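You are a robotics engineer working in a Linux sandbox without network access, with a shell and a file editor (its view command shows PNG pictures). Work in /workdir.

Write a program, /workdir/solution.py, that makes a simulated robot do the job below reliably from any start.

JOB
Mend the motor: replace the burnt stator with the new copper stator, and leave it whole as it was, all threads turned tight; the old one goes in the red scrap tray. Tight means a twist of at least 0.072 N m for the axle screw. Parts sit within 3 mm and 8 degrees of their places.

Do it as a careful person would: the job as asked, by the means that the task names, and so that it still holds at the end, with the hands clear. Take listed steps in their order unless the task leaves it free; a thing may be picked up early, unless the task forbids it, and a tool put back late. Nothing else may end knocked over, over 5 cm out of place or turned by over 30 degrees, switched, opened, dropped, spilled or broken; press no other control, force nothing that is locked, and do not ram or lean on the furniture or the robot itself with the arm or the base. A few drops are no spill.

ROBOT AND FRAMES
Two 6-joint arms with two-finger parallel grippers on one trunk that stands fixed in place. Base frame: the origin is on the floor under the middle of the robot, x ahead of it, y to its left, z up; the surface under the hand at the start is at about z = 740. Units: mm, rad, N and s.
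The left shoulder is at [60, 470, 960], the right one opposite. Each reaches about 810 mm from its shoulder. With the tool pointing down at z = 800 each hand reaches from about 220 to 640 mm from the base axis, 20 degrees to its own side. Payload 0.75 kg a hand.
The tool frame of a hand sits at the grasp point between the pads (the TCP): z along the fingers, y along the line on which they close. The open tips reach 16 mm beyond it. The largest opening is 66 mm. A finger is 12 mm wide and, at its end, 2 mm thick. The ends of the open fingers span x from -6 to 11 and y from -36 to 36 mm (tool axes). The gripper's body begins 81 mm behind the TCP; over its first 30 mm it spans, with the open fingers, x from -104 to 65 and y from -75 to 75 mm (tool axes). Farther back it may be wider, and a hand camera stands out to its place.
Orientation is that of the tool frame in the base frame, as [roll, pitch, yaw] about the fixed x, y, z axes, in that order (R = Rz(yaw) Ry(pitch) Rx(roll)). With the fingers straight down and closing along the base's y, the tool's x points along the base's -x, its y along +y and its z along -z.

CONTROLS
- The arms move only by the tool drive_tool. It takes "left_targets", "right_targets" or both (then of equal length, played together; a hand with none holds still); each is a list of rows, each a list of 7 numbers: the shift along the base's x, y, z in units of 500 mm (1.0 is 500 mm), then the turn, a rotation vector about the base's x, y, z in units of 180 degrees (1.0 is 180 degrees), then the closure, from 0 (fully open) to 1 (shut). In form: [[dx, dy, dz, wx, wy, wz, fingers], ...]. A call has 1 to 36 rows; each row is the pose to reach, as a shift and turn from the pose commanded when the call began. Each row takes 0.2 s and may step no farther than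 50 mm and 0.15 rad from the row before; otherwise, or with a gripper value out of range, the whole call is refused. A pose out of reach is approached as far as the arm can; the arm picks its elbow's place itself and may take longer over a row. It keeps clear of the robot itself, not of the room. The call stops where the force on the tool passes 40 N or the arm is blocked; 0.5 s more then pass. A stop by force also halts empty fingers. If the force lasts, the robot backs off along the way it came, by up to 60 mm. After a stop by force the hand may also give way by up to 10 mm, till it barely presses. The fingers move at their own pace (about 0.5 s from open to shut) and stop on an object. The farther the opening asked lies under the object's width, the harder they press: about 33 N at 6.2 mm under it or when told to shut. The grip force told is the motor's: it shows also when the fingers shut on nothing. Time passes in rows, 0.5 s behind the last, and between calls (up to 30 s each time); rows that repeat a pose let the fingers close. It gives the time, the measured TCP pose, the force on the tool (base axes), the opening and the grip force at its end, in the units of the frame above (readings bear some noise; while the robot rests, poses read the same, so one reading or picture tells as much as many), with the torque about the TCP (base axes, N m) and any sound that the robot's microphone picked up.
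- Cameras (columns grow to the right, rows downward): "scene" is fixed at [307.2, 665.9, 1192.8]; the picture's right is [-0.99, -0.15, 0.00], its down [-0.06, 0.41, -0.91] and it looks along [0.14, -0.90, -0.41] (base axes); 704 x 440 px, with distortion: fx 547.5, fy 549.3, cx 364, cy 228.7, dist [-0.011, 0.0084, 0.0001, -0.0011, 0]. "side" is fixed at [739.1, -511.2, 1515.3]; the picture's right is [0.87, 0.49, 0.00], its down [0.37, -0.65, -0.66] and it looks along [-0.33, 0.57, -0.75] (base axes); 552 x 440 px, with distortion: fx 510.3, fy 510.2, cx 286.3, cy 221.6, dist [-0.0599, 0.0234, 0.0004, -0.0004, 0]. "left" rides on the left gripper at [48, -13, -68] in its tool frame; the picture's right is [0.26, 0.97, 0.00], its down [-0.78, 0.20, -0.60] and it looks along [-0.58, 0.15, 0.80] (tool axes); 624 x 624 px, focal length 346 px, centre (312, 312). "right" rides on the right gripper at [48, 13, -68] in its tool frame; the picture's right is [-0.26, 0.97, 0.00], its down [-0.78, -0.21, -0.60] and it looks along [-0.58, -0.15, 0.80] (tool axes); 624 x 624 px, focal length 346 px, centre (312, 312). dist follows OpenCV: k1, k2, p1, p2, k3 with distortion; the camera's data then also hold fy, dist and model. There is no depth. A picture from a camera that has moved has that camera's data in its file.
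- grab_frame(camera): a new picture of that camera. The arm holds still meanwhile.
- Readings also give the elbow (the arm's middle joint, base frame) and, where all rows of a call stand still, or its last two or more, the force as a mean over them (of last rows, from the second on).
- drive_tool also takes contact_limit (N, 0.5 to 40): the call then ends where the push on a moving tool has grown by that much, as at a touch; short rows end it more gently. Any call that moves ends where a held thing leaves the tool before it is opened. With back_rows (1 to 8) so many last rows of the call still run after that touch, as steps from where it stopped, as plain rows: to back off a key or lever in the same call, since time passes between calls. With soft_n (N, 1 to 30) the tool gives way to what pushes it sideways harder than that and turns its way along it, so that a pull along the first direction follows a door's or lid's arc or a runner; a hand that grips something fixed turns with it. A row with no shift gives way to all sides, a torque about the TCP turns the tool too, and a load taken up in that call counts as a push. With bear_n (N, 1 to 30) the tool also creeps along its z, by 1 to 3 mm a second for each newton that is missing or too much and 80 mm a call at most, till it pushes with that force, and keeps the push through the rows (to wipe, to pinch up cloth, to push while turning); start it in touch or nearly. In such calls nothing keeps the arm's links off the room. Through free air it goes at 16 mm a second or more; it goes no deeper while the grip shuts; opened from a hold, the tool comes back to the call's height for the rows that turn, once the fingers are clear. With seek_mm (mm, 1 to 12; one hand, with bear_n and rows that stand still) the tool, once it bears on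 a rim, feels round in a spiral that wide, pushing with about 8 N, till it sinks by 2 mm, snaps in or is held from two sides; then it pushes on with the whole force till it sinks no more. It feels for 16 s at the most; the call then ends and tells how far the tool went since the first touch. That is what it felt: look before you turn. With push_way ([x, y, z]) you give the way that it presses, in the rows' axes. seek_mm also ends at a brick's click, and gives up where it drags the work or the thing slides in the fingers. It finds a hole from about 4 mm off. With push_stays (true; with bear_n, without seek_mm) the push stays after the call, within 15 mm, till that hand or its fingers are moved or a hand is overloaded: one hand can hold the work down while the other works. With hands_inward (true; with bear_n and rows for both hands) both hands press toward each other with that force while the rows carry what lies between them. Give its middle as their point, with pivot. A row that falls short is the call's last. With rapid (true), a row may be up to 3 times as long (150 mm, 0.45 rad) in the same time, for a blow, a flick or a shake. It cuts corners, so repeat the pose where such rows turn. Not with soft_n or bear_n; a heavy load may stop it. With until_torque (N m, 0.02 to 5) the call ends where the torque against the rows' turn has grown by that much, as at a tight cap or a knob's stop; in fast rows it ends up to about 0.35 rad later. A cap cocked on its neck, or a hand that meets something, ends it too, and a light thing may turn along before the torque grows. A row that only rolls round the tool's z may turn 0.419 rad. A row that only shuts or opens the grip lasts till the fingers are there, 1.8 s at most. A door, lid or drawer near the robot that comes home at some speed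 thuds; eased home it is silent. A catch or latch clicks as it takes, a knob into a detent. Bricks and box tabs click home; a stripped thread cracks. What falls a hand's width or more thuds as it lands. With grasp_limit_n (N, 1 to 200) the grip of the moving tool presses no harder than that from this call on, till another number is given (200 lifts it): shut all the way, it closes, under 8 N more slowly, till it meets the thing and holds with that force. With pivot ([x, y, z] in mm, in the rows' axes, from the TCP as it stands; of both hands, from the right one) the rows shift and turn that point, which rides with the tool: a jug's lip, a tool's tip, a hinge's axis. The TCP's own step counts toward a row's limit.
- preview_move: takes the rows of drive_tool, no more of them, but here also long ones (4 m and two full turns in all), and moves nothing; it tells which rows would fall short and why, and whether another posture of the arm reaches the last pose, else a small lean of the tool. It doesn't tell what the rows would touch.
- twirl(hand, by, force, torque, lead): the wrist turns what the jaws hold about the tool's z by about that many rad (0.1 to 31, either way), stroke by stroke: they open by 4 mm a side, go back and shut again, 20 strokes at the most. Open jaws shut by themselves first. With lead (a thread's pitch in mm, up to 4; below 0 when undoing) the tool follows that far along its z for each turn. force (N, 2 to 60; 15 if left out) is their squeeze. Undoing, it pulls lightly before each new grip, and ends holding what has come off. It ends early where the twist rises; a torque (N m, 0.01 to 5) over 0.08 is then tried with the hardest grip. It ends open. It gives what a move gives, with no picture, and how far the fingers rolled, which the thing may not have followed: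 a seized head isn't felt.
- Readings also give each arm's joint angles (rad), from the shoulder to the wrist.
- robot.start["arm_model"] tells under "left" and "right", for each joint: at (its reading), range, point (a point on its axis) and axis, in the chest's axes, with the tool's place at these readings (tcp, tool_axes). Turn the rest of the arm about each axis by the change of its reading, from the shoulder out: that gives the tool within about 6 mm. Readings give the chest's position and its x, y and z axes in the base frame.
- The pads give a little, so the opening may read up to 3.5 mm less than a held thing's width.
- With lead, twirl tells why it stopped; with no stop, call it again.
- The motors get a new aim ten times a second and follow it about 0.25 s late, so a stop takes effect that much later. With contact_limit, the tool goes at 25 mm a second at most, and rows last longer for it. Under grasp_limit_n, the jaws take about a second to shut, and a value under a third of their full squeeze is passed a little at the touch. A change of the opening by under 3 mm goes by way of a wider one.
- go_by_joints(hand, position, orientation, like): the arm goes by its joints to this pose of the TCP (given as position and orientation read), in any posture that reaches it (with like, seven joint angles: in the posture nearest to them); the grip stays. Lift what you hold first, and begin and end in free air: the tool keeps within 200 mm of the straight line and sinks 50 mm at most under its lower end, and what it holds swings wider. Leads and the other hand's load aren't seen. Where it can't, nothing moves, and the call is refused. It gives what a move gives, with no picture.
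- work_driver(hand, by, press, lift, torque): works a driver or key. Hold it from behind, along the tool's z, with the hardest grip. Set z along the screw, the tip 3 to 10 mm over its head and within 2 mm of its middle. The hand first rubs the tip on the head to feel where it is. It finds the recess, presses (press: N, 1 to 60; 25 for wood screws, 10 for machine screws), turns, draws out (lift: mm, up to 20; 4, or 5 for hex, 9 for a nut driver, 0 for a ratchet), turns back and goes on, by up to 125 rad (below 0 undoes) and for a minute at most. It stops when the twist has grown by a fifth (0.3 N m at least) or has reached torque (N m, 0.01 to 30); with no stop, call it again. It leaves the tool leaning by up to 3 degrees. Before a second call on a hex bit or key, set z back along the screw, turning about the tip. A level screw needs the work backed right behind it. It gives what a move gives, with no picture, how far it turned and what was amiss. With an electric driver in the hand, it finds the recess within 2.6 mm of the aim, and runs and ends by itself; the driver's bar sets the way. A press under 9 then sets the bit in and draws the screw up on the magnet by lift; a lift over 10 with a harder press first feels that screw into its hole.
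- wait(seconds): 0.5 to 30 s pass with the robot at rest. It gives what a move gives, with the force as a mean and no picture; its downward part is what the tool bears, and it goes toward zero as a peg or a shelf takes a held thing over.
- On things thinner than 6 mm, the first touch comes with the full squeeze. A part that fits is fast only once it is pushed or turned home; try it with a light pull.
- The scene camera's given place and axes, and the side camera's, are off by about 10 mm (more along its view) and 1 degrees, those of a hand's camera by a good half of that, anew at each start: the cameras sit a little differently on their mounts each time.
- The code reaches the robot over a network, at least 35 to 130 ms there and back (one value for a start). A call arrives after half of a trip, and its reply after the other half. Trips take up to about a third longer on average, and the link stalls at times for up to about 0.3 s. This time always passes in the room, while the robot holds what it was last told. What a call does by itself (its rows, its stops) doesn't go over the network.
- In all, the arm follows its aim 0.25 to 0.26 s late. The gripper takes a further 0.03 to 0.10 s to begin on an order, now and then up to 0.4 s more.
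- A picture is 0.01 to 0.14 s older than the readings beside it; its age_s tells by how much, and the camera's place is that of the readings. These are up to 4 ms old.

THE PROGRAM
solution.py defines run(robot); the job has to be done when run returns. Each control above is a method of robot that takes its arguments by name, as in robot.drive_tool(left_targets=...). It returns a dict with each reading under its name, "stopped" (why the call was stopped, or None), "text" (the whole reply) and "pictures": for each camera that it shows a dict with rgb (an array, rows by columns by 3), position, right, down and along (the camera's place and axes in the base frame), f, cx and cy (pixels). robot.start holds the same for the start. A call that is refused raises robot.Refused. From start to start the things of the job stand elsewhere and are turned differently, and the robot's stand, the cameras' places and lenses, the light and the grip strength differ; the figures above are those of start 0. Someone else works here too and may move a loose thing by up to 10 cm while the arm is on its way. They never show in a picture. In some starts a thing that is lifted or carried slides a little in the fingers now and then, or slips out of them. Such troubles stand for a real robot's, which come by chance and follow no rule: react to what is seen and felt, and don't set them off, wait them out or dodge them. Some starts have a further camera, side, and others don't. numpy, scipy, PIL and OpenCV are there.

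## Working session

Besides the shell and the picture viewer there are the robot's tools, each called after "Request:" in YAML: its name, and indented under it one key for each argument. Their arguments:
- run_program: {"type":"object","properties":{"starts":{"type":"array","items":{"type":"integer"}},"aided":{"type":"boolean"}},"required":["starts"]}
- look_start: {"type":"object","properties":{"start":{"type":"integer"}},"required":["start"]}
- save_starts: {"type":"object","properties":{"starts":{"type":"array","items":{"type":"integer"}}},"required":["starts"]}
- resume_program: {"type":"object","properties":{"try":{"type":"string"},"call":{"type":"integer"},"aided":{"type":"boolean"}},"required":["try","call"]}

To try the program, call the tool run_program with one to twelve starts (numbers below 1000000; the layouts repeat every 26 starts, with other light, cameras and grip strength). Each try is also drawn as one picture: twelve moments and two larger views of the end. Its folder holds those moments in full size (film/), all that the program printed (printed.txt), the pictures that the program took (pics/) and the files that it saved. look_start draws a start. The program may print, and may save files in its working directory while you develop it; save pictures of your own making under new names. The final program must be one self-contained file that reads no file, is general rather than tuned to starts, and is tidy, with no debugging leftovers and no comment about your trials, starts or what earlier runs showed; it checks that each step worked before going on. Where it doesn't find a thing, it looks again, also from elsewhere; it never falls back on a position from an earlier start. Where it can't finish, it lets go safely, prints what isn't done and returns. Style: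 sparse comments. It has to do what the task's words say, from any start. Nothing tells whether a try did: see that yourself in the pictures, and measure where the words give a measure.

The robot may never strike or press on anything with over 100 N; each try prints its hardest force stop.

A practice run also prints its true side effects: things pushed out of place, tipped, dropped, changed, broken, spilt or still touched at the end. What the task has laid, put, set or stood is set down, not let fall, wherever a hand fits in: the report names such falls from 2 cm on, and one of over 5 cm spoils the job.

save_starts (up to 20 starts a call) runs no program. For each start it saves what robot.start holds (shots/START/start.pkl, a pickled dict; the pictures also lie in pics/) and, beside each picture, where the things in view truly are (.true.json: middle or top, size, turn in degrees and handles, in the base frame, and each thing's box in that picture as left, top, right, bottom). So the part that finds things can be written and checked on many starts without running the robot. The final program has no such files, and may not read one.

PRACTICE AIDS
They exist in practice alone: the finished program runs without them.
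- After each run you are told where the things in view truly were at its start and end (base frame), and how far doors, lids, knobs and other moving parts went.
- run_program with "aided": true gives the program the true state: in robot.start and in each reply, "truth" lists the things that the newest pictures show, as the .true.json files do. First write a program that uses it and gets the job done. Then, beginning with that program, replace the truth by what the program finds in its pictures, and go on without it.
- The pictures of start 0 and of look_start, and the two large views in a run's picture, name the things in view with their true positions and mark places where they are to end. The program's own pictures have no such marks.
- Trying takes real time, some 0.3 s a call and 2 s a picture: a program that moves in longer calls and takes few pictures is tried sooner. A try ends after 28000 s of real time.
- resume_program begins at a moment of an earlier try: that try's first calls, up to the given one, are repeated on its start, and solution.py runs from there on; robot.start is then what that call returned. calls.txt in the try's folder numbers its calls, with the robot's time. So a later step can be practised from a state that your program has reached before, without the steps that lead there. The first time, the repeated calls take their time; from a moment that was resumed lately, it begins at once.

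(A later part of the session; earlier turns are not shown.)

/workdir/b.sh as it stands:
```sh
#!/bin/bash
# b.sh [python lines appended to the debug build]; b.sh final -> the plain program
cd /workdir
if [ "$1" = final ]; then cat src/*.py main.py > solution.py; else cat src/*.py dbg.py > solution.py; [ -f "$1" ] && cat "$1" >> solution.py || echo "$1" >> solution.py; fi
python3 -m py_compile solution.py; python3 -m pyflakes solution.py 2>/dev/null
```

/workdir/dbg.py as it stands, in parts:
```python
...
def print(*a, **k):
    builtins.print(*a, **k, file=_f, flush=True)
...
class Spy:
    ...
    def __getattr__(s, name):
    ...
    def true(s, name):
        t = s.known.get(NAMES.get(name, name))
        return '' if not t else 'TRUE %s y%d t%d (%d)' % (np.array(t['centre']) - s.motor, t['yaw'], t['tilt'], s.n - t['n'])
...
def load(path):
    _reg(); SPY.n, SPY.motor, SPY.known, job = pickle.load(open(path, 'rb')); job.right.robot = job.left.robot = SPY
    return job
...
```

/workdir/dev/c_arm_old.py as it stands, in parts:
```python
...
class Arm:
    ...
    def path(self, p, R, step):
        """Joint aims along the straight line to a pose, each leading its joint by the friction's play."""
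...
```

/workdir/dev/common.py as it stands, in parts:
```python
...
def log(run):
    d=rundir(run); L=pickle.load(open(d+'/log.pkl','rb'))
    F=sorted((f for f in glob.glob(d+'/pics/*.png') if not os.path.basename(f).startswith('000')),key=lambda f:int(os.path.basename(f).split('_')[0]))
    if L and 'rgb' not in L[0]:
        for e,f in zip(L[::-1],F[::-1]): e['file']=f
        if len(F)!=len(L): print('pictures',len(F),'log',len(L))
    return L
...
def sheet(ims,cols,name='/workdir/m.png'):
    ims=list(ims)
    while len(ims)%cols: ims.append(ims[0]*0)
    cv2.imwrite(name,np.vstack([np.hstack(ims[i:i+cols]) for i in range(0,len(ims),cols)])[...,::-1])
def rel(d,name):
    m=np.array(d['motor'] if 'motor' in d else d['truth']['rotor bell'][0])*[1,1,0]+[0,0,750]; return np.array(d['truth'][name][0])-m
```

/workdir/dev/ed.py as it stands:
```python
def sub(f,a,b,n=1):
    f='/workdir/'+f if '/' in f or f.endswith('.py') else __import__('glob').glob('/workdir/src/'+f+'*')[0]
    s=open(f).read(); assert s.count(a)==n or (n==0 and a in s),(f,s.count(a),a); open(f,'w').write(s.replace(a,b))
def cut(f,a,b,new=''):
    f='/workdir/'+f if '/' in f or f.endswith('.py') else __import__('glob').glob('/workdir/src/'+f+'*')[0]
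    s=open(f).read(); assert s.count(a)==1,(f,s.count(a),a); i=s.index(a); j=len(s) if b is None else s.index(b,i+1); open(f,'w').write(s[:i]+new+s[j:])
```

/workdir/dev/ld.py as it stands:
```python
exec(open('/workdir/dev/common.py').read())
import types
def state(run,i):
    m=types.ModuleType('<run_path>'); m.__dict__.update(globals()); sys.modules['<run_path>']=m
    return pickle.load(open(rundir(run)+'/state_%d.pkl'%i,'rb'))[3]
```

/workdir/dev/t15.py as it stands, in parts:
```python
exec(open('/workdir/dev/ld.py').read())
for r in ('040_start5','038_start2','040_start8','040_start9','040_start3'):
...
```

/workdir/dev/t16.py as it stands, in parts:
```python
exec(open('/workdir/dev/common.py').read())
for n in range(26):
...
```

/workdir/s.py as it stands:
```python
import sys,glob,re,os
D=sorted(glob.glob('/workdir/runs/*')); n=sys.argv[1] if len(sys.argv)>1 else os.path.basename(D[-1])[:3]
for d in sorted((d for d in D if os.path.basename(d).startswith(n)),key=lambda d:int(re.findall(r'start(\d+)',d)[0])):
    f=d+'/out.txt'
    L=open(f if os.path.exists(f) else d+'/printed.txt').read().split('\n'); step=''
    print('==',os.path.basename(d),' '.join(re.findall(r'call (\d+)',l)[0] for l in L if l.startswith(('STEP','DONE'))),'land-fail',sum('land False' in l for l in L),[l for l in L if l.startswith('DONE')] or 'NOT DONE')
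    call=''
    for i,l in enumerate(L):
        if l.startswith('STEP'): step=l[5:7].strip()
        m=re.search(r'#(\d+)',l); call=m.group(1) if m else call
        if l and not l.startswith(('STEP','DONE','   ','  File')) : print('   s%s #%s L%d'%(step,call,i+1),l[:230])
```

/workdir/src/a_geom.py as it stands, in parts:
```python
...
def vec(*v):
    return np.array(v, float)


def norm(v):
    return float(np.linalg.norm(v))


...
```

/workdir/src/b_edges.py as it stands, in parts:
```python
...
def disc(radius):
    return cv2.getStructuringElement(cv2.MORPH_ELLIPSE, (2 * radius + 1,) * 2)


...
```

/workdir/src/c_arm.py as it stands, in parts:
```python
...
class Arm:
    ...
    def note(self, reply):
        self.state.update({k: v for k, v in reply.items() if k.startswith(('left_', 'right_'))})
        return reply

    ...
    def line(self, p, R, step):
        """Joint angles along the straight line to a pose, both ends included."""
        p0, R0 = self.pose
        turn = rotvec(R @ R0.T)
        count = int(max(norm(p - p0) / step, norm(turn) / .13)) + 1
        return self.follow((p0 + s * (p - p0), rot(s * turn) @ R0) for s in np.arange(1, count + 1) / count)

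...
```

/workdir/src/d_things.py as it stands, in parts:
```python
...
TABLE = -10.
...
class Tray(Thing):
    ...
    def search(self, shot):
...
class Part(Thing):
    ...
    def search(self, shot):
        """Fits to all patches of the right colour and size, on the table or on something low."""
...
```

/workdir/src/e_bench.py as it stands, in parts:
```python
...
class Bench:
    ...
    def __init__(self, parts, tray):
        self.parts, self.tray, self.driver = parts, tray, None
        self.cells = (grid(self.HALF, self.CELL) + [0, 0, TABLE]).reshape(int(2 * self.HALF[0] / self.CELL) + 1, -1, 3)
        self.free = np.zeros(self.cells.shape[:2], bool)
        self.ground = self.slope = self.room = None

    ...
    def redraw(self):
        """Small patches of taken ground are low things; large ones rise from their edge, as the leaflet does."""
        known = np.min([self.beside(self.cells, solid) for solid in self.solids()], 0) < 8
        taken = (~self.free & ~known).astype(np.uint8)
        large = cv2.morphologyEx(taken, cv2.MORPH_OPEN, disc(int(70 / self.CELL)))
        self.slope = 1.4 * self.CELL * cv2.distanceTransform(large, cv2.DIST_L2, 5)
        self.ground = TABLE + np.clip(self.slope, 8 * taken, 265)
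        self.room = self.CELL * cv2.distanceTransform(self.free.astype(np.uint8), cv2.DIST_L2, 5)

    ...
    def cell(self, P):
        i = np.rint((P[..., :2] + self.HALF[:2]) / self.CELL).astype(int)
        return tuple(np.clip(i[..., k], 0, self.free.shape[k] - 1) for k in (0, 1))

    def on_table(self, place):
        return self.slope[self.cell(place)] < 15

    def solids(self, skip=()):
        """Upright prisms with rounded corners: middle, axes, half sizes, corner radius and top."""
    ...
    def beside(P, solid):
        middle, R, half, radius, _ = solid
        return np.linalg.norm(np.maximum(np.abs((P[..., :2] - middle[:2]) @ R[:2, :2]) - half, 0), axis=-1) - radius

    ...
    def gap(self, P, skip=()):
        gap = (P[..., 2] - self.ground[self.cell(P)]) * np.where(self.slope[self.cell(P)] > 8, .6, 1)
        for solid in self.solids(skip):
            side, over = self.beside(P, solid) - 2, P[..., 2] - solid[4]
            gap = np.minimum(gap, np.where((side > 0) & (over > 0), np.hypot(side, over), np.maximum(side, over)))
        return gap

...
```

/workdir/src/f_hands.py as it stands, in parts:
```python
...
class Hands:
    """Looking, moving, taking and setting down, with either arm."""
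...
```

Request:
run_program:
  starts: [5,10,11,13,15,17,23,24]
  aided: true

```text
start 5: the program ran to its end; ended at 569 s after 385 calls; force stops 0; side effects: none; picture: runs/041_start5/film.png
truly, at the start (base frame, mm): copper stator middle [475.0, -102.0, 759.0], turned -109.0 degrees; ball bearing middle [515.0, -100.0, 798.0], turned -90.0 degrees; rotor bell middle [515.0, -100.0, 792.0], turned -90.0 degrees; brass cup washer middle [515.0, -100.0, 812.0], turned -90.0 degrees; axle screw middle [515.0, -100.0, 811.0], turned -90.0 degrees; burnt stator middle [515.0, -100.0, 784.0], turned -90.0 degrees; scrap top [381.0, 55.0, 744.0], turned -81.0 degrees; yellow screwdriver middle [440.0, -221.0, 824.0], turned -54.0 degrees; screwdriver holder middle [428.0, -205.0, 768.0], turned -54.0 degrees; red scrap tray middle [381.0, 55.0, 756.0], turned -81.0 degrees; stator holder middle [530.0, 115.0, 749.0], turned -90.0 degrees
truly, at the end (base frame, mm): copper stator middle [515.0, -100.0, 784.0], turned -59.0 degrees; ball bearing middle [515.0, -100.0, 798.0], turned -90.0 degrees; rotor bell middle [516.0, -100.0, 792.0], turned -90.0 degrees; brass cup washer middle [515.0, -100.0, 812.0], turned -88.0 degrees; axle screw middle [515.0, -100.0, 811.0], turned 1.0 degrees; burnt stator middle [372.0, 48.0, 752.0], turned -89.0 degrees; scrap top [381.0, 55.0, 744.0], turned -81.0 degrees; yellow screwdriver middle [440.0, -221.0, 824.0], turned -54.0 degrees; screwdriver holder middle [428.0, -205.0, 768.0], turned -54.0 degrees; red scrap tray middle [381.0, 55.0, 756.0], turned -81.0 degrees

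start 10: the program ran to its end; ended at 574 s after 393 calls; force stops 0; side effects: none; picture: runs/041_start10/film.png
truly, at the start (base frame, mm): copper stator middle [590.0, -126.0, 749.0], turned 10.0 degrees; ball bearing middle [465.0, -100.0, 798.0], turned -90.0 degrees; rotor bell middle [465.0, -100.0, 792.0], turned -90.0 degrees; brass cup washer middle [465.0, -100.0, 812.0], turned -90.0 degrees; axle screw middle [465.0, -100.0, 811.0], turned -90.0 degrees; burnt stator middle [465.0, -100.0, 784.0], turned -90.0 degrees; scrap top [347.0, 217.0, 744.0], turned -57.0 degrees; yellow screwdriver middle [370.0, -292.0, 824.0], turned -80.0 degrees; red scrap tray middle [347.0, 217.0, 756.0], turned -57.0 degrees; stator holder middle [480.0, 115.0, 749.0], turned -90.0 degrees; screwdriver holder middle [366.0, -273.0, 768.0], turned -80.0 degrees
truly, at the end (base frame, mm): copper stator middle [465.0, -99.0, 784.0], turned 0.0 degrees; rotor bell middle [466.0, -100.0, 792.0], turned -91.0 degrees; brass cup washer middle [465.0, -100.0, 812.0], turned -68.0 degrees; axle screw middle [465.0, -100.0, 811.0], turned 42.0 degrees; burnt stator middle [346.0, 216.0, 752.0], turned -28.0 degrees; scrap top [347.0, 217.0, 744.0], turned -57.0 degrees; yellow screwdriver middle [370.0, -292.0, 824.0], turned -80.0 degrees; screwdriver holder middle [366.0, -273.0, 768.0], turned -80.0 degrees; red scrap tray middle [347.0, 217.0, 756.0], turned -57.0 degrees; stator holder middle [480.0, 115.0, 749.0], turned -90.0 degrees

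start 11: the program ran to its end; ended at 456 s after 325 calls; force stops 0; side effects: none; picture: runs/041_start11/film.png
truly, at the start (base frame, mm): copper stator middle [588.0, -191.0, 749.0], turned 131.0 degrees; ball bearing middle [515.0, -150.0, 798.0], turned -90.0 degrees; rotor bell middle [515.0, -150.0, 792.0], turned -90.0 degrees; brass cup washer middle [515.0, -150.0, 812.0], turned -90.0 degrees; axle screw middle [515.0, -150.0, 811.0], turned -90.0 degrees; burnt stator middle [515.0, -150.0, 784.0], turned -90.0 degrees; scrap top [364.0, 58.0, 744.0], turned -101.0 degrees; yellow screwdriver middle [435.0, -307.0, 824.0], turned -54.0 degrees; red scrap tray middle [364.0, 58.0, 756.0], turned -101.0 degrees; stator holder middle [530.0, 65.0, 749.0], turned -90.0 degrees; screwdriver holder middle [424.0, -290.0, 768.0], turned -54.0 degrees
truly, at the end (base frame, mm): copper stator middle [515.0, -150.0, 784.0], turned 121.0 degrees; ball bearing middle [515.0, -150.0, 798.0], turned -91.0 degrees; rotor bell middle [516.0, -150.0, 792.0], turned -90.0 degrees; brass cup washer middle [515.0, -150.0, 812.0], turned -69.0 degrees; axle screw middle [515.0, -150.0, 811.0], turned 20.0 degrees; burnt stator middle [361.0, 38.0, 752.0], turned -88.0 degrees; yellow screwdriver middle [435.0, -307.0, 824.0], turned -54.0 degrees; screwdriver holder middle [424.0, -290.0, 768.0], turned -54.0 degrees; red scrap tray middle [364.0, 58.0, 756.0], turned -101.0 degrees

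start 13: the program ran to its end; ended at 476 s after 326 calls; force stops 0; side effects: none; picture: runs/041_start13/film.png
truly, at the start (base frame, mm): copper stator middle [364.0, -11.0, 749.0], turned -157.0 degrees; ball bearing middle [465.0, -100.0, 798.0], turned -90.0 degrees; rotor bell middle [465.0, -100.0, 792.0], turned -90.0 degrees; brass cup washer middle [465.0, -100.0, 812.0], turned -90.0 degrees; axle screw middle [465.0, -100.0, 811.0], turned -90.0 degrees; burnt stator middle [465.0, -100.0, 784.0], turned -90.0 degrees; scrap top [348.0, 138.0, 744.0], turned -56.0 degrees; yellow screwdriver middle [340.0, -339.0, 824.0], turned -110.0 degrees; screwdriver holder middle [347.0, -320.0, 768.0], turned -110.0 degrees; red scrap tray middle [348.0, 138.0, 756.0], turned -56.0 degrees; motor leaflet middle [707.0, -120.0, 873.0], turned -71.0 degrees; stator holder middle [480.0, 115.0, 749.0], turned -90.0 degrees
truly, at the end (base frame, mm): copper stator middle [465.0, -100.0, 784.0], turned -150.0 degrees; ball bearing middle [465.0, -100.0, 798.0], turned -90.0 degrees; rotor bell middle [465.0, -100.0, 792.0], turned -90.0 degrees; brass cup washer middle [465.0, -100.0, 812.0], turned -86.0 degrees; axle screw middle [465.0, -100.0, 811.0], turned -42.0 degrees; burnt stator middle [346.0, 116.0, 752.0], turned -56.0 degrees; scrap top [348.0, 138.0, 744.0], turned -56.0 degrees; yellow screwdriver middle [340.0, -339.0, 824.0], turned -110.0 degrees; screwdriver holder middle [347.0, -320.0, 768.0], turned -110.0 degrees; red scrap tray middle [348.0, 138.0, 756.0], turned -56.0 degrees; stator holder middle [480.0, 115.0, 749.0], turned -90.0 degrees

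start 15: the program ran to its end; ended at 556 s after 376 calls; force stops 0; side effects: none; picture: runs/041_start15/film.png
truly, at the start (base frame, mm): copper stator middle [355.0, 87.0, 749.0], turned 31.0 degrees; ball bearing middle [465.0, -50.0, 798.0], turned -90.0 degrees; rotor bell middle [465.0, -50.0, 792.0], turned -90.0 degrees; brass cup washer middle [465.0, -50.0, 812.0], turned -90.0 degrees; axle screw middle [465.0, -50.0, 811.0], turned -90.0 degrees; burnt stator middle [465.0, -50.0, 784.0], turned -90.0 degrees; scrap top [324.0, 247.0, 744.0], turned -113.0 degrees; yellow screwdriver middle [546.0, -246.0, 824.0], turned -95.0 degrees; red scrap tray middle [324.0, 247.0, 756.0], turned -113.0 degrees; stator holder middle [480.0, 165.0, 749.0], turned -90.0 degrees; screwdriver holder middle [547.0, -226.0, 768.0], turned -95.0 degrees; motor leaflet middle [737.0, 10.0, 873.0], turned -97.0 degrees
truly, at the end (base frame, mm): copper stator middle [465.0, -50.0, 784.0], turned 30.0 degrees; ball bearing middle [465.0, -50.0, 798.0], turned -87.0 degrees; rotor bell middle [465.0, -50.0, 792.0], turned -90.0 degrees; brass cup washer middle [466.0, -50.0, 812.0], turned 176.0 degrees; axle screw middle [465.0, -50.0, 811.0], turned 8.0 degrees; burnt stator middle [326.0, 252.0, 752.0], turned -54.0 degrees; scrap top [325.0, 247.0, 744.0], turned -113.0 degrees; red scrap tray middle [325.0, 247.0, 756.0], turned -113.0 degrees; yellow screwdriver middle [546.0, -246.0, 824.0], turned -95.0 degrees; screwdriver holder middle [547.0, -226.0, 768.0], turned -95.0 degrees; stator holder middle [480.0, 165.0, 749.0], turned -90.0 degrees

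start 17: the program ran to its end; ended at 544 s after 363 calls; force stops 0; side effects: none; picture: runs/041_start17/film.png
truly, at the start (base frame, mm): copper stator middle [590.0, -57.0, 749.0], turned 78.0 degrees; ball bearing middle [465.0, -100.0, 798.0], turned -90.0 degrees; rotor bell middle [465.0, -100.0, 792.0], turned -90.0 degrees; brass cup washer middle [465.0, -100.0, 812.0], turned -90.0 degrees; axle screw middle [465.0, -100.0, 811.0], turned -90.0 degrees; burnt stator middle [465.0, -100.0, 784.0], turned -90.0 degrees; scrap top [334.0, -69.0, 744.0], turned 64.0 degrees; yellow screwdriver middle [573.0, -308.0, 824.0], turned -63.0 degrees; red scrap tray middle [334.0, -69.0, 756.0], turned 64.0 degrees; stator holder middle [480.0, 115.0, 749.0], turned -90.0 degrees; screwdriver holder middle [564.0, -290.0, 768.0], turned -63.0 degrees
truly, at the end (base frame, mm): copper stator middle [465.0, -100.0, 784.0], turned 30.0 degrees; ball bearing middle [465.0, -100.0, 798.0], turned -105.0 degrees; rotor bell middle [465.0, -99.0, 792.0], turned -90.0 degrees; brass cup washer middle [465.0, -100.0, 812.0], turned 21.0 degrees; axle screw middle [465.0, -100.0, 811.0], turned 10.0 degrees; burnt stator middle [337.0, -68.0, 752.0], turned -89.0 degrees; scrap top [334.0, -69.0, 744.0], turned 64.0 degrees; yellow screwdriver middle [573.0, -308.0, 824.0], turned -63.0 degrees; screwdriver holder middle [564.0, -290.0, 768.0], turned -63.0 degrees; red scrap tray middle [334.0, -69.0, 756.0], turned 64.0 degrees; stator holder middle [480.0, 115.0, 749.0], turned -90.0 degrees

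start 23: the program ran to its end; ended at 584 s after 405 calls; force stops 0; side effects: none; picture: runs/041_start23/film.png
truly, at the start (base frame, mm): copper stator middle [410.0, 202.0, 749.0], turned -146.0 degrees; ball bearing middle [515.0, -100.0, 798.0], turned -90.0 degrees; rotor bell middle [515.0, -100.0, 792.0], turned -90.0 degrees; brass cup washer middle [515.0, -100.0, 812.0], turned -90.0 degrees; axle screw middle [515.0, -100.0, 811.0], turned -90.0 degrees; burnt stator middle [515.0, -100.0, 784.0], turned -90.0 degrees; scrap top [359.0, 47.0, 744.0], turned -100.0 degrees; red scrap tray middle [359.0, 47.0, 756.0], turned -100.0 degrees; stator holder middle [530.0, 115.0, 749.0], turned -90.0 degrees; yellow screwdriver middle [571.0, -368.0, 824.0], turned -80.0 degrees; screwdriver holder middle [568.0, -348.0, 768.0], turned -80.0 degrees
truly, at the end (base frame, mm): copper stator middle [515.0, -100.0, 784.0], turned 90.0 degrees; ball bearing middle [515.0, -100.0, 798.0], turned -90.0 degrees; rotor bell middle [515.0, -101.0, 792.0], turned -90.0 degrees; brass cup washer middle [515.0, -100.0, 812.0], turned 102.0 degrees; axle screw middle [515.0, -100.0, 811.0], turned 1.0 degrees; burnt stator middle [361.0, 50.0, 752.0], turned -89.0 degrees; scrap top [359.0, 48.0, 744.0], turned -100.0 degrees; yellow screwdriver middle [571.0, -368.0, 824.0], turned -80.0 degrees; screwdriver holder middle [568.0, -348.0, 768.0], turned -80.0 degrees

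start 24: the program ran to its end; ended at 553 s after 379 calls; force stops 0; side effects: none; picture: runs/041_start24/film.png
truly, at the start (base frame, mm): copper stator middle [524.0, 73.0, 749.0], turned 111.0 degrees; ball bearing middle [465.0, -50.0, 798.0], turned -90.0 degrees; rotor bell middle [465.0, -50.0, 792.0], turned -90.0 degrees; brass cup washer middle [465.0, -50.0, 812.0], turned -90.0 degrees; axle screw middle [465.0, -50.0, 811.0], turned -90.0 degrees; burnt stator middle [465.0, -50.0, 784.0], turned -90.0 degrees; scrap top [338.0, 225.0, 744.0], turned -71.0 degrees; yellow screwdriver middle [453.0, -246.0, 824.0], turned -103.0 degrees; red scrap tray middle [338.0, 225.0, 756.0], turned -71.0 degrees; screwdriver holder middle [458.0, -227.0, 768.0], turned -103.0 degrees; stator holder middle [480.0, 165.0, 749.0], turned -90.0 degrees
truly, at the end (base frame, mm): copper stator middle [465.0, -50.0, 784.0], turned 90.0 degrees; ball bearing middle [465.0, -50.0, 798.0], turned -89.0 degrees; rotor bell middle [465.0, -50.0, 792.0], turned -90.0 degrees; brass cup washer middle [465.0, -49.0, 812.0], turned -156.0 degrees; axle screw middle [465.0, -50.0, 811.0], turned 11.0 degrees; burnt stator middle [343.0, 226.0, 752.0], turned -58.0 degrees; scrap top [338.0, 225.0, 744.0], turned -71.0 degrees; yellow screwdriver middle [453.0, -246.0, 824.0], turned -103.0 degrees; red scrap tray middle [338.0, 225.0, 756.0], turned -71.0 degrees; screwdriver holder middle [458.0, -227.0, 768.0], turned -103.0 degrees; stator holder middle [480.0, 165.0, 749.0], turned -90.0 degrees
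```

```bash
cd /workdir; python3 s.py | cut -c1-170 | head -70
```

```text
== 041_start5 0 35 39 104 128 153 177 218 247 277 380 385 land-fail 0 ['DONE call 385, 569 s, real 846 s, cpu 50 s, 211 MB']
   s9 #328 L305   #328 500s drive_tool {} stopped in row 7 (right hand): the held thing left the tool; the commanded pose is now the measured one []
   s9 #339 L313   #339 512s drive_tool {} stopped in row 5 (right hand): the held thing left the tool; the commanded pose is now the measured one []
   s9 #355 L327   #355 530s drive_tool {} stopped in row 4 (right hand): the held thing left the tool; the commanded pose is now the measured one []
   s9 #366 L335   #366 542s drive_tool {} stopped in row 7 (right hand): the held thing left the tool; the commanded pose is now the measured one []
== 041_start10 0 34 37 93 114 135 183 245 278 303 389 393 land-fail 0 ['DONE call 393, 574 s, real 859 s, cpu 54 s, 220 MB']
== 041_start11 0 35 39 86 108 130 155 187 217 245 321 325 land-fail 0 ['DONE call 325, 456 s, real 718 s, cpu 45 s, 214 MB']
== 041_start13 0 34 37 93 115 137 162 197 229 253 322 326 land-fail 0 ['DONE call 326, 476 s, real 706 s, cpu 45 s, 223 MB']
   s9 #300 L294   #300 438s drive_tool {} stopped in row 15 (right hand): the held thing left the tool; the commanded pose is now the measured one []
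== 041_start15 0 34 37 101 122 144 184 243 271 308 372 376 land-fail 0 ['DONE call 376, 556 s, real 866 s, cpu 52 s, 214 MB']
== 041_start17 0 34 37 92 114 134 156 215 260 295 359 363 land-fail 1 ['DONE call 363, 544 s, real 803 s, cpu 50 s, 217 MB']
   s7 #225 L209 the bearing slipped out of the fingers; trying again
   s7 #227 L210   #227 340s drive_tool {} stopped in row 1 (right hand): the held thing left the tool; the commanded pose is now the measured one []
   s7 #227 L211   HUNT bearing [ -90.09 -101.03   22.86]
== 041_start23 0 34 37 100 122 144 170 220 288 311 401 405 land-fail 0 ['DONE call 405, 584 s, real 833 s, cpu 52 s, 218 MB']
   s7 #249 L241 the bearing has turned in the fingers; trying again
== 041_start24 0 34 37 97 119 142 184 248 275 301 375 379 land-fail 0 ['DONE call 379, 553 s, real 787 s, cpu 50 s, 216 MB']
```

```bash
cd /workdir && sed -n '/STEP 9/,$p' runs/041_start5/out.txt | grep -E "screw [0-9-]|likeness|twist|pinch" | sed -e 's/F \[.*//' -e 's/\] \[.*grip.*/]/' -e 's/t0 (0) TRUE.*//' | cut -c1-90 | tr '\n' ' ' | sed -e 's/  */ /g' -e 's/ #/\n#/g'; echo; sed -n '/STEP 7/,/STEP 8/p' runs/041_start23/out.txt | cut -c1-170 | head -40
```

```text
#284 screw 5.07 TRUE [ 0. 0. 66.] y20 pinch True 3 w 7.9 [-0.87 -0.68 86.86] twist True 2.59 of 2.60 [-0.68 -0.58 86.25] w 7.9
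#291 screw 3.95 TRUE [ 0. 0. 65.] y65 likeness 0.522 pinch True 1 w 7.9 [-0.78 -0.27 86.55] twist True 2.59 of 2.60 [-0.59 -0.88 85.83] w 7.9
#296 screw 3.57 TRUE [ 0. 0. 64.] y112 likeness 0.394 pinch True 1 w 8.1 [-1.01 -0.63 87.23] twist True 2.59 of 2.60 [-0.82 -0.84 86.7 ] w 7.8
#301 screw 2.04 TRUE [ 0. 0. 63.] y160 likeness 0.358 pinch True 2 w 7.8 [-1.23 -1.47 85.09] twist True 2.58 of 2.60 [-0.73 -1.77 84.68] w 7.8
#307 screw 1.70 TRUE [ 0. 0. 63.] y-152 likeness 0.465 pinch True 1 w 8.2 [-1.26 -0.66 85.28] twist True 2.58 of 2.60 [-0.86 -1.27 85.24] w 8.1
#312 screw 1.29 TRUE [ 0. 0. 62.] y-106 likeness 0.240 pinch True 1 w 7.9 [-1.58 -0.41 84.65] twist True 2.59 of 2.60 [-0.48 -0.43 84.75] w 7.7
#317 screw 0.27 TRUE [ 0. 0. 61.] y-45 likeness 0.712 pinch True 4 w 7.8 [-1.03 -0.65 84.68] twist True 2.58 of 2.60 [-0.53 -1.16 83.75] w 7.9
#325 screw -0.31 TRUE [ 0. 0. 61.] y13 likeness 0.312 pinch True 2 w 7.6 [-1.1 -0.83 84.5 ] twist False -1.44 of -0.54 [-0.19 -0.44 87.03] w 0.0
#336 screw 0.49 TRUE [ 0. 0. 61.] y5 pinch True 2 w 7.6 [-0.83 -0.87 85.02] twist False -2.10 of -0.54 [-0.03 0.02 87.55] w 0.2
#347 screw 0.08 TRUE [ 0. 0. 61.] y5 pinch True 2 w 7.7 [-1.13 -1.01 85.16] twist True -0.56 of -0.54 [-0.72 -1.22 84.68] w 7.8
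#353 screw -0.36 TRUE [ 0. 0. 61.] y5 likeness 0.679 pinch True 1 w 7.7 [-1.25 -0.9 86.04] twist False -2.41 of -0.54 [-0.44 -0.91 90.05] w 0.2
#363 screw 0.39 TRUE [ 0. 0. 61.] y1 pinch True 2 w 7.8 [-0.91 -0.86 84.07] twist False -0.76 of -0.54 [-1.02 1.35 86.7 ] w 0.2
#374 screw 0.33 TRUE [ 0. 0. 61.] y1 likeness 0.973 pinch True 2 w 7.7 [-0.57 -0.22 83.8 ] twist True -0.56 of -0.54 [-0.98 -3.41 83.69] w 6.9
#380 screw -0.06 TRUE [ 0. 0. 61.] y1 likeness 0.943 
STEP 7 put on the bearing: call 220, 326 s, real 464 s
    grasp right bearing [0.39 0.52 0.1 ]
    grasp left bearing [inf  0.  0.]
    grasp right bearing [0.39 0.52 0.1 ]
    #224 travel right 3 [  -6. -112.   53.] yaw 30 lean 6 miss [ 1. -0.  2.]
      #225 fit bearing m0.95 s0.93 n117 [  -7.56 -112.96    1.04] d [-0.03 -0.4   0.12] [0.1 0.1] y0.1 TRUE [  -7. -112.   -5.] y-86 t0 (0)
      land True 1 at [  -5.83 -111.95   32.29] miss [ 0.9  -0.28  1.87] [ 0.1 -0.1 -0. ] sag [  1. -20.  -6.  -1.  -0.   1.]
      #227 fit bearing m0.97 s0.96 n121 [  -7.85 -113.08    1.22] d [-0.29 -0.12  0.17] [0.1 0. ] y0.1 TRUE [  -7. -112.   -5.] y-86 t0 (0)
      land True 3 at [  -6.11 -112.07    8.46] miss [-0.58 -0.32  0.18] [-0.   0.1 -0.1] sag [  1. -19.  -7.   1.   2.   2.]
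      #231 fit bearing m0.98 s0.83 n104 [  -7.6  -113.08    1.74] d [ 0.25 -0.01  0.52] [0.2 0.1] y0.1 TRUE [  -7. -112.   -5.] y-86 t0 (0)
    #232 gripped [  -6.3  -111.87    8.74] w 21.7
    lifted [  -7.06 -113.53   26.35] w 21.7 held [2.4 0.  6.8]
      #234 fit bearing m0.98 s0.80 n86 [  -8.01 -114.48   19.6 ] d [ 0.58 -0.01  0.23] [-0.2  0.6] y0.2 TRUE [  -7. -114.   14.] y-86 t1 (0)
      #234 fit bearing m0.98 s0.81 n87 [  -7.91 -114.49   19.45] d [ 0.1  -0.01 -0.15] [-0.2  0.4] y0.2 TRUE [  -7. -114.   14.] y-86 t1 (0)
      held [ 1.82 -0.36  6.77] [-0.3  5.5] w 21.7
    #236 travel right 2 [ 1.  1. 97.] yaw 30 lean 6 miss [-3.  0. -0.]
      #237 fit bearing m0.97 s0.81 n87 [-3.34  0.19 89.95] d [-0.16 -0.07  0.23] [-0.2  0.3] y0.3 TRUE [-3.  1. 85.] y-86 t0 (0)
      #237 fit bearing m0.97 s0.80 n86 [-3.33  0.2  89.92] d [ 0.    0.01 -0.03] [-0.3  0.2] y0.3 TRUE [-3.  1. 85.] y-86 t0 (0)
      held [ 1.97 -0.34  6.56] [-0.4  5.5] w 21.7
      shift [-0.03 -0.25 -0.  ]
      land True 1 at [ 0.95  1.   82.72] miss [-0.43 -0.27  0.05] [ 0.1 -0.  -0.1] sag [  0. -19. -12.  -1.   5.  -1.]
      #239 fit bearing m0.97 s0.83 n89 [-0.47 -0.22 76.16] d [-0.04  0.03  0.1 ] [0.1 0.3] y-0.1 TRUE [-1.  0. 69.] y-86 t0 (0)
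      #239 fit bearing m0.97 s0.86 n92 [-0.48 -0.22 76.14] d [-0.01  0.01 -0.01] [0.1 0. ] y-0.1 TRUE [-1.  0. 69.] y-86 t0 (0)
      held [ 1.99 -0.29  6.47] [-0.4  5.6] w 21.7
      shift [ 0.47 -0.01  0.  ]
      land True 3 at [ 1.    0.96 82.63] miss [ 0.17  0.09 -0.97] [-0.2  0.   0.2] sag [  0. -22.  -7.  -0.   1.   0.]
      #243 fit bearing m0.96 s0.84 n90 [ 0.18  0.06 75.06] d [ 0.01 -0.01  0.02] [-0.1  0.3] y0.2 TRUE [ 1.  0. 69.] y-86 t0 (0)
      #243 fit bearing m0.96 s0.83 n89 [ 0.18  0.06 75.03] d [ 0.01  0.01 -0.03] [-0.1  0.1] y0.2 TRUE [ 1.  0. 69.] y-86 t0 (0)
      held [ 1.98 -0.3   6.47] [-0.4  5.6] w 21.7
      shift [-0.27 -0.17 -0.  ]
    lower False 2 [ 1.02  0.73 17.45] F [-5.9, -3.3, 10.6]
      land True 2 at [ 0.97  0.97 82.63] miss [-0.16 -0.36  0.14] [-0.  -0.1  0.2] sag [  0. -21.  -8.  -0.   2.   0.]
      #249 fit bearing m0.82 s0.82 n84 [-0.21 -0.23 77.13] d [-0.06  0.14  0.99] [-3.1  5.1] y-0.0 TRUE [ 0.  0. 71.] y-88 t6 (0)
      held [ 1.86 -0.16  5.49] [-0.4 11.7] w 21.6
      shift [ 0.01 -0.1  -0.  ]
the bearing has turned in the fingers; trying again
      #251 fit bearing m0.92 s0.85 n88 [ -0.96  -1.49 118.13] d [ 0.21  0.04 -0.33] [-3.6  5.4] y0.1 TRUE [ -1.  -2. 113.] y-88 t6 (0)
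      #251 fit bearing m0.93 s0.83 n86 [ -0.95  -1.48 118.13] d [0.01 0.   0.  ] [-3.7  5.5] y0.1 TRUE [ -1.  -2. 113.] y-88 t6 (0)
      held [ 1.69 -0.23  5.83] [-0.4 11.6] w 21.4
    spot right 0.62 [   4. -112.  -10.]
```

```bash
cd /workdir && cat > dev/mv.py <<'E'
import glob,pickle,sys,numpy as np
for d in sorted(sum((glob.glob('/workdir/runs/%s*/log.pkl'%p) for p in sys.argv[1:]),[])):
    L=pickle.load(open(d,'rb')); last={}; out=[]
    for e in L:
        for k,(c,y,t) in e['truth'].items():
            c=np.array(c)
            if k in last and np.linalg.norm(c-last[k])>4:
                mine={'copper stator':'put_on copper','burnt stator':'scrap','ball bearing':'bearing','rotor bell':'bell','brass cup washer':'bell','axle screw':'bell'}.get(k,'~')
                if mine not in e['tag']: out.append((k,e['n'],e['tag'],(c-last[k]).tolist()))
            last[k]=c
    print(d.split('/')[-2],out)
E
python3 dev/mv.py 031 032 037 038 040 041 | cut -c1-260
```

```text
031_start1 []
032_start0 []
032_start12 []
032_start14 []
032_start17 []
032_start2 []
032_start25 []
032_start6 []
032_start8 []
037_start0 []
037_start2 []
037_start6 []
037_start8 []
038_start0 []
038_start14 []
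038_start2 []
038_start25 []
040_start12 [('axle screw', 275, 'tighten', [0.0, 2.0, -5.0])]
040_start16 [('axle screw', 301, 'tighten', [2.0, 1.0, -4.0])]
040_start3 []
040_start4 [('axle screw', 270, 'tighten', [2.0, -1.0, -4.0])]
040_start5 [('motor leaflet', 332, 'put_on rotor bell', [8.0, 2.0, 0.0])]
040_start7 [('axle screw', 283, 'tighten', [1.0, 1.0, -4.0])]
040_start8 []
040_start9 []
041_start10 []
041_start11 []
041_start13 [('axle screw', 266, 'tighten', [2.0, 1.0, -4.0])]
041_start15 []
041_start17 []
041_start23 []
041_start24 []
041_start5 []
```

```bash
cd /workdir && cat > dev/map.py <<'E'
exec(open('/workdir/dev/ld.py').read())
ims=[]
for r in sys.argv[2:]:
    j=state(r,int(sys.argv[1])); b=j.bench
    g=np.clip(b.ground,0,255).astype(np.uint8); im=np.dstack([g,np.where(b.free,140,40+g//2),np.where(b.free,140,60)]).astype(np.uint8)
    im=cv2.resize(im,None,fx=2,fy=2,interpolation=cv2.INTER_NEAREST)
    def px(p): return (int((p[1]+640)/2),int((p[0]+440)/2))
    for p in b.parts:
        if p.t is not None: cv2.circle(im,px(p.t),int(p.radius/2),(255,255,0),1)
    L=log(r); d=L[-1]
    for e in L[::-1]:
        if 'motor leaflet' in e['truth']:
            c=rel(e,'motor leaflet'); y=np.radians(e['truth']['motor leaflet'][1]); cv2.circle(im,px(c),4,(255,255,255),-1); cv2.line(im,px(c-105*vec(np.cos(y),np.sin(y),0)),px(c+105*vec(np.cos(y),np.sin(y),0)),(255,255,255),1); break
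    im=im[::-1,::-1].copy(); cv2.putText(im,r,(3,14),0,.45,(255,255,0),1); ims.append(im)
sheet(ims,2)
E
python3 dev/map.py 8 040_start5 041_start5 040_start4 040_start8; python3 -c "
import json,glob
for f in glob.glob('/workdir/shots/2/pics/*.true.json'):
    for t in json.load(open(f))['things']:
        if 'leaflet' in t['name']: print(t)"
```

```text
{'name': 'motor leaflet', 'centre': [730.0, -150.0, 873.0], 'size': [420.0, 193.0, 265.0], 'yaw': -102.0, 'tilt': 0, 'foot_top_z': [740.0, 1005.0], 'box': [154, 118, 276, 260]}
{'name': 'motor leaflet', 'centre': [730.0, -150.0, 873.0], 'size': [420.0, 193.0, 265.0], 'yaw': -102.0, 'tilt': 0, 'foot_top_z': [740.0, 1005.0], 'box': [-3, 71, 263, 308]}
{'name': 'motor leaflet', 'centre': [730.0, -150.0, 873.0], 'size': [420.0, 193.0, 265.0], 'yaw': -102.0, 'tilt': 0, 'foot_top_z': [740.0, 1005.0], 'box': [257, 383, 624, 624]}
{'name': 'motor leaflet', 'centre': [730.0, -150.0, 873.0], 'size': [420.0, 193.0, 265.0], 'yaw': -102.0, 'tilt': 0, 'foot_top_z': [740.0, 1005.0], 'box': [0, 372, 213, 624]}
```

View /workdir/m.png

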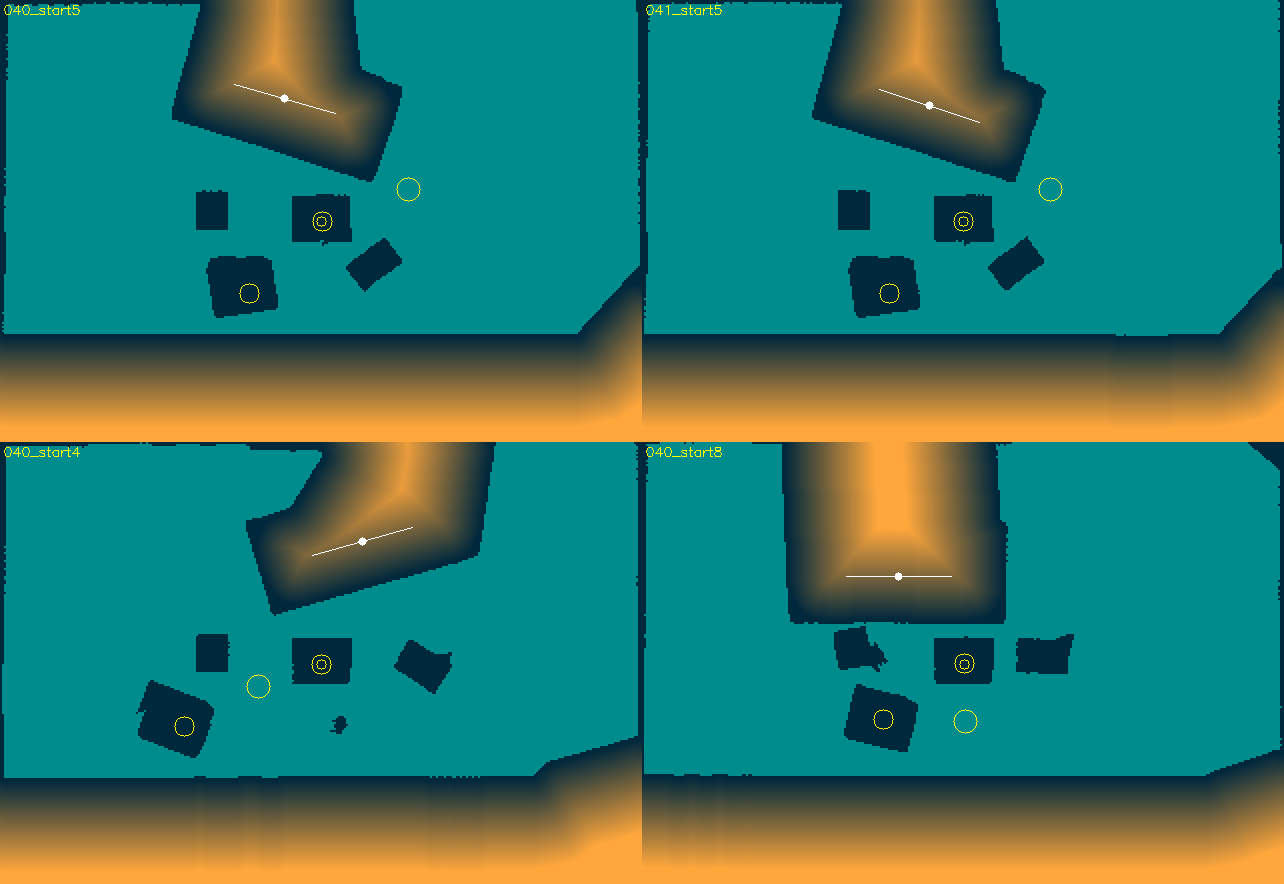

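View /workdir/runs/040_start5/film.png

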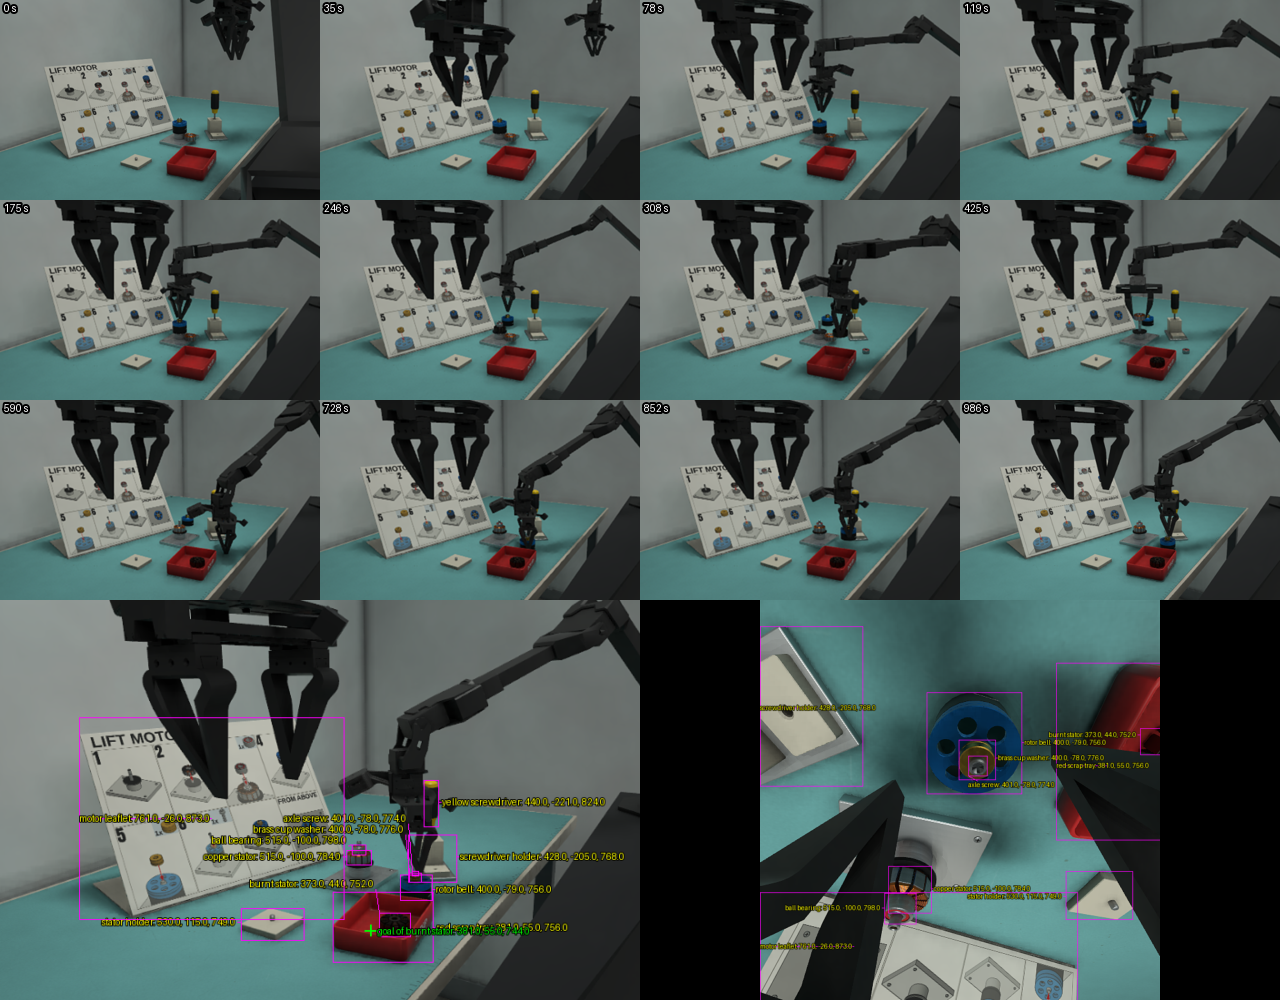

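```bash
cd /workdir && python3 - <<'E'
exec(open('/workdir/dev/ed.py').read())
cut('e','''        """Small patches of taken ground''',"        self.room = self.CELL",'''        """Small patches of taken ground are low things; large ones rise from their near edge, as the leaflet does."""
        known = np.min([self.beside(self.cells, solid) for solid in self.solids()], 0) < 8
        taken = (~self.free & ~known).astype(np.uint8)
        large = cv2.morphologyEx(taken, cv2.MORPH_OPEN, disc(int(70 / self.CELL)))
        self.inside = self.CELL * cv2.distanceTransform(large, cv2.DIST_L2, 5)
        rows = np.arange(len(large))[:, None]
        edge = np.maximum.accumulate(np.where(large, -1, rows))
        depth = cv2.dilate(self.CELL * (rows - edge) * (edge >= 0), np.ones((1, 31))) * large
        self.ground = TABLE + np.clip(1.4 * cv2.dilate(np.maximum(self.inside, depth), np.ones((1, 7))), 8 * taken, 265)
''')
sub('e',"self.ground = self.slope = self.room = None","self.ground = self.inside = self.room = None")
sub('e',"self.slope[self.cell(place)] < 15","self.inside[self.cell(place)] < 11")
sub('e',"np.where(self.slope[self.cell(P)] > 8, .6, 1)","np.where(self.inside[self.cell(P)] > 6, .6, 1)")
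sub('dev/map.py',"b=j.bench\n","b=j.bench; b.redraw()\n")
E
python3 dev/map.py 8 040_start5 041_start15 040_start4 040_start8; python3 - <<'E'
import re,glob,numpy as np
for f in sorted(glob.glob('/workdir/runs/0[34]*/out.txt')):
    for l in open(f):
        m=re.search(r'fit (.*?) m\d.* d \[(.*?)\]',l)
        if m and m.group(1)!='screw':
            d=np.array(m.group(2).split(),float)
            if np.hypot(*d[:2])>7 and f.split('/')[-2][:3]>='037': print(f.split('/')[-2],l.strip()[:170])
E
```

```text
037_start6 #207 fit burnt stator m0.68 s0.58 n42 [ 19.31 -16.18  16.84] d [-4.17  6.19  4.84] [-0.5 -0.1] y0.1 TRUE [-177.  144.   -1.] y-89 t0 (0)
040_start12 #154 fit scrap tray m1.00 s0.97 n39 [-122.43  197.27   19.43] d [ 6.94  1.   -0.95] [ 0.4 -0.1] y103.4 TRUE [-130.  196.    6.] y-77 t0 (0)
041_start24 #175 fit scrap tray m0.92 s0.85 n28 [-123.09  279.47   16.93] d [-1.39  9.08  3.54] [0.8 0.7] y108.6 TRUE [-127.  275.    6.] y-71 t0 (0)
```

View /workdir/m.png

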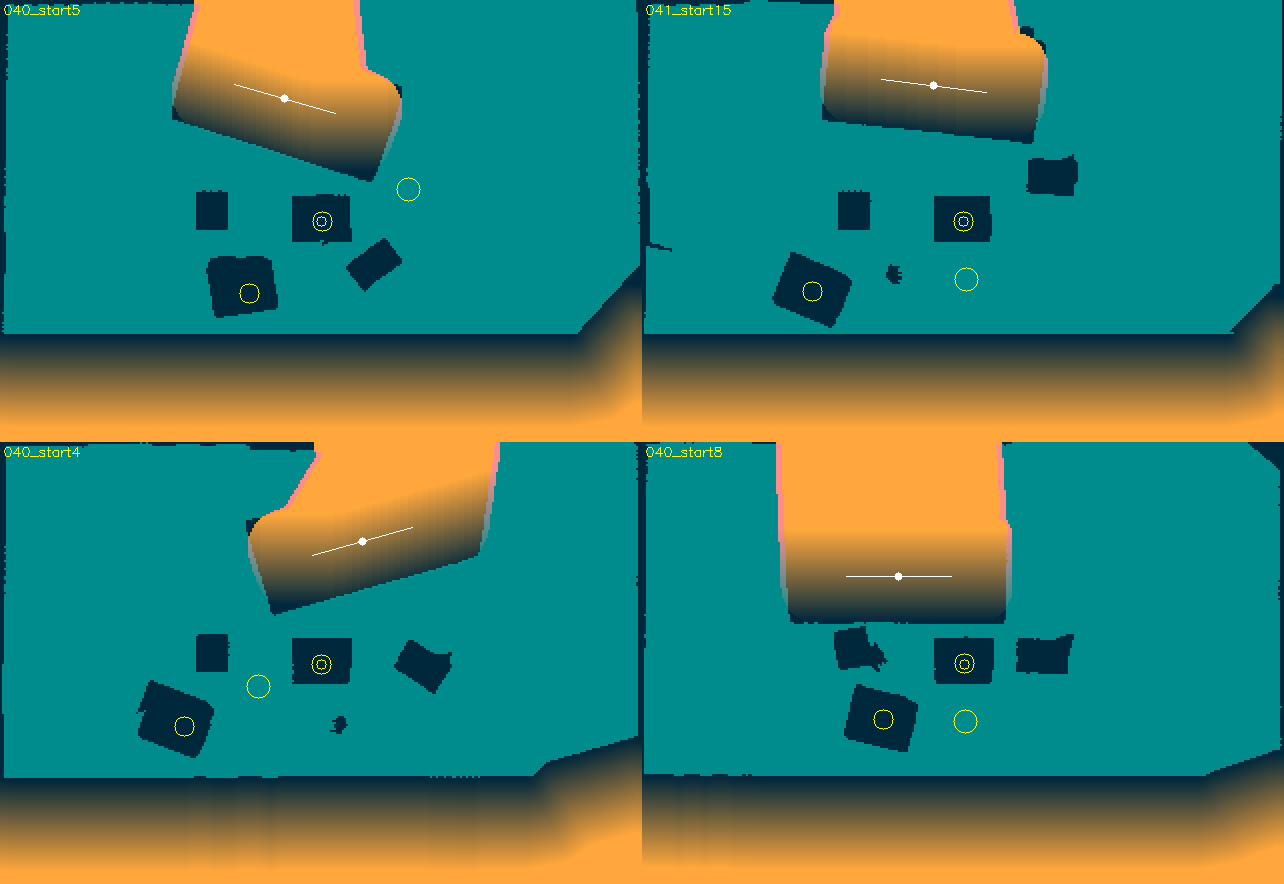

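```bash
cd /workdir && cat > dev/x_slip.py <<'E'
import random
RNG = random.Random(int(time.time() * 1e6) % 1000003 + os.getpid())
SLIP = dict(at=None, left=3, p={'rotor bell': .5, 'bearing': .4, 'copper stator': .5, 'burnt stator': .5}, span=(1, 6))
MAX_TROUBLES, MAX_CALLS = 9, 750
_lift = Hands.lift
def _li(self, arm, mounted):
    SLIP['at'] = SPY.t + RNG.uniform(*SLIP['span']) if SLIP['left'] and RNG.random() < SLIP['p'][arm.load.name] else None
    SLIP['arm'] = arm
    return _lift(self, arm, mounted)
Hands.lift = _li
def _drive(s, **k):
    f = Spy.__getattr__(s, 'drive_tool'); key = next(a for a in k if 'targets' in a); rows = k[key]
    if SLIP['at'] is None or not SLIP['arm'].load or rows[-1][6] < .99 or SLIP['at'] > s.t + .2 * len(rows) + .6 or SLIP['arm'].hand not in key: return f(**k)
    i = int(np.clip((SLIP['at'] - s.t) / .2, 0, len(rows) - 1)); SLIP['at'] = None; SLIP['left'] -= 1; arm = SLIP['arm']
    w = 1 - min(arm.width + 8, 66) / 66
    r = f(**{key: rows[:i] + [r[:6] + [w] for r in rows[i:i + 2]]}); arm.note(r); at = arm.p
    f(**{key: [[0, 0, 0, 0, 0, 0, w]] * 3})
    Spy.__getattr__(s, 'grab_frame')(camera='scene')
    print('SLIP', arm.load.name, 'from', at.round(0), '->', s.true(arm.load.name), *([s.true('brass cup washer'), s.true('axle screw')] if 'bell' in arm.load.name else []))
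    r = dict(f(**{key: [[0, 0, 0, 0, 0, 0, 1.]]})); r['stopped'] = 'fake'
    return r
Spy.drive_tool = _drive
E
sed -i "s/if e.get('x')//" dev/common.py; python3 - <<'E'
exec(open('/workdir/dev/ed.py').read())
sub('dev/common.py',"if not os.path.basename(f).startswith('000'))","if not os.path.basename(f).startswith('000') and 'scene' not in f)")
E
./b.sh "$(cat dev/x_slip.py; echo STOP=9)"
```

```text
(no output)
```

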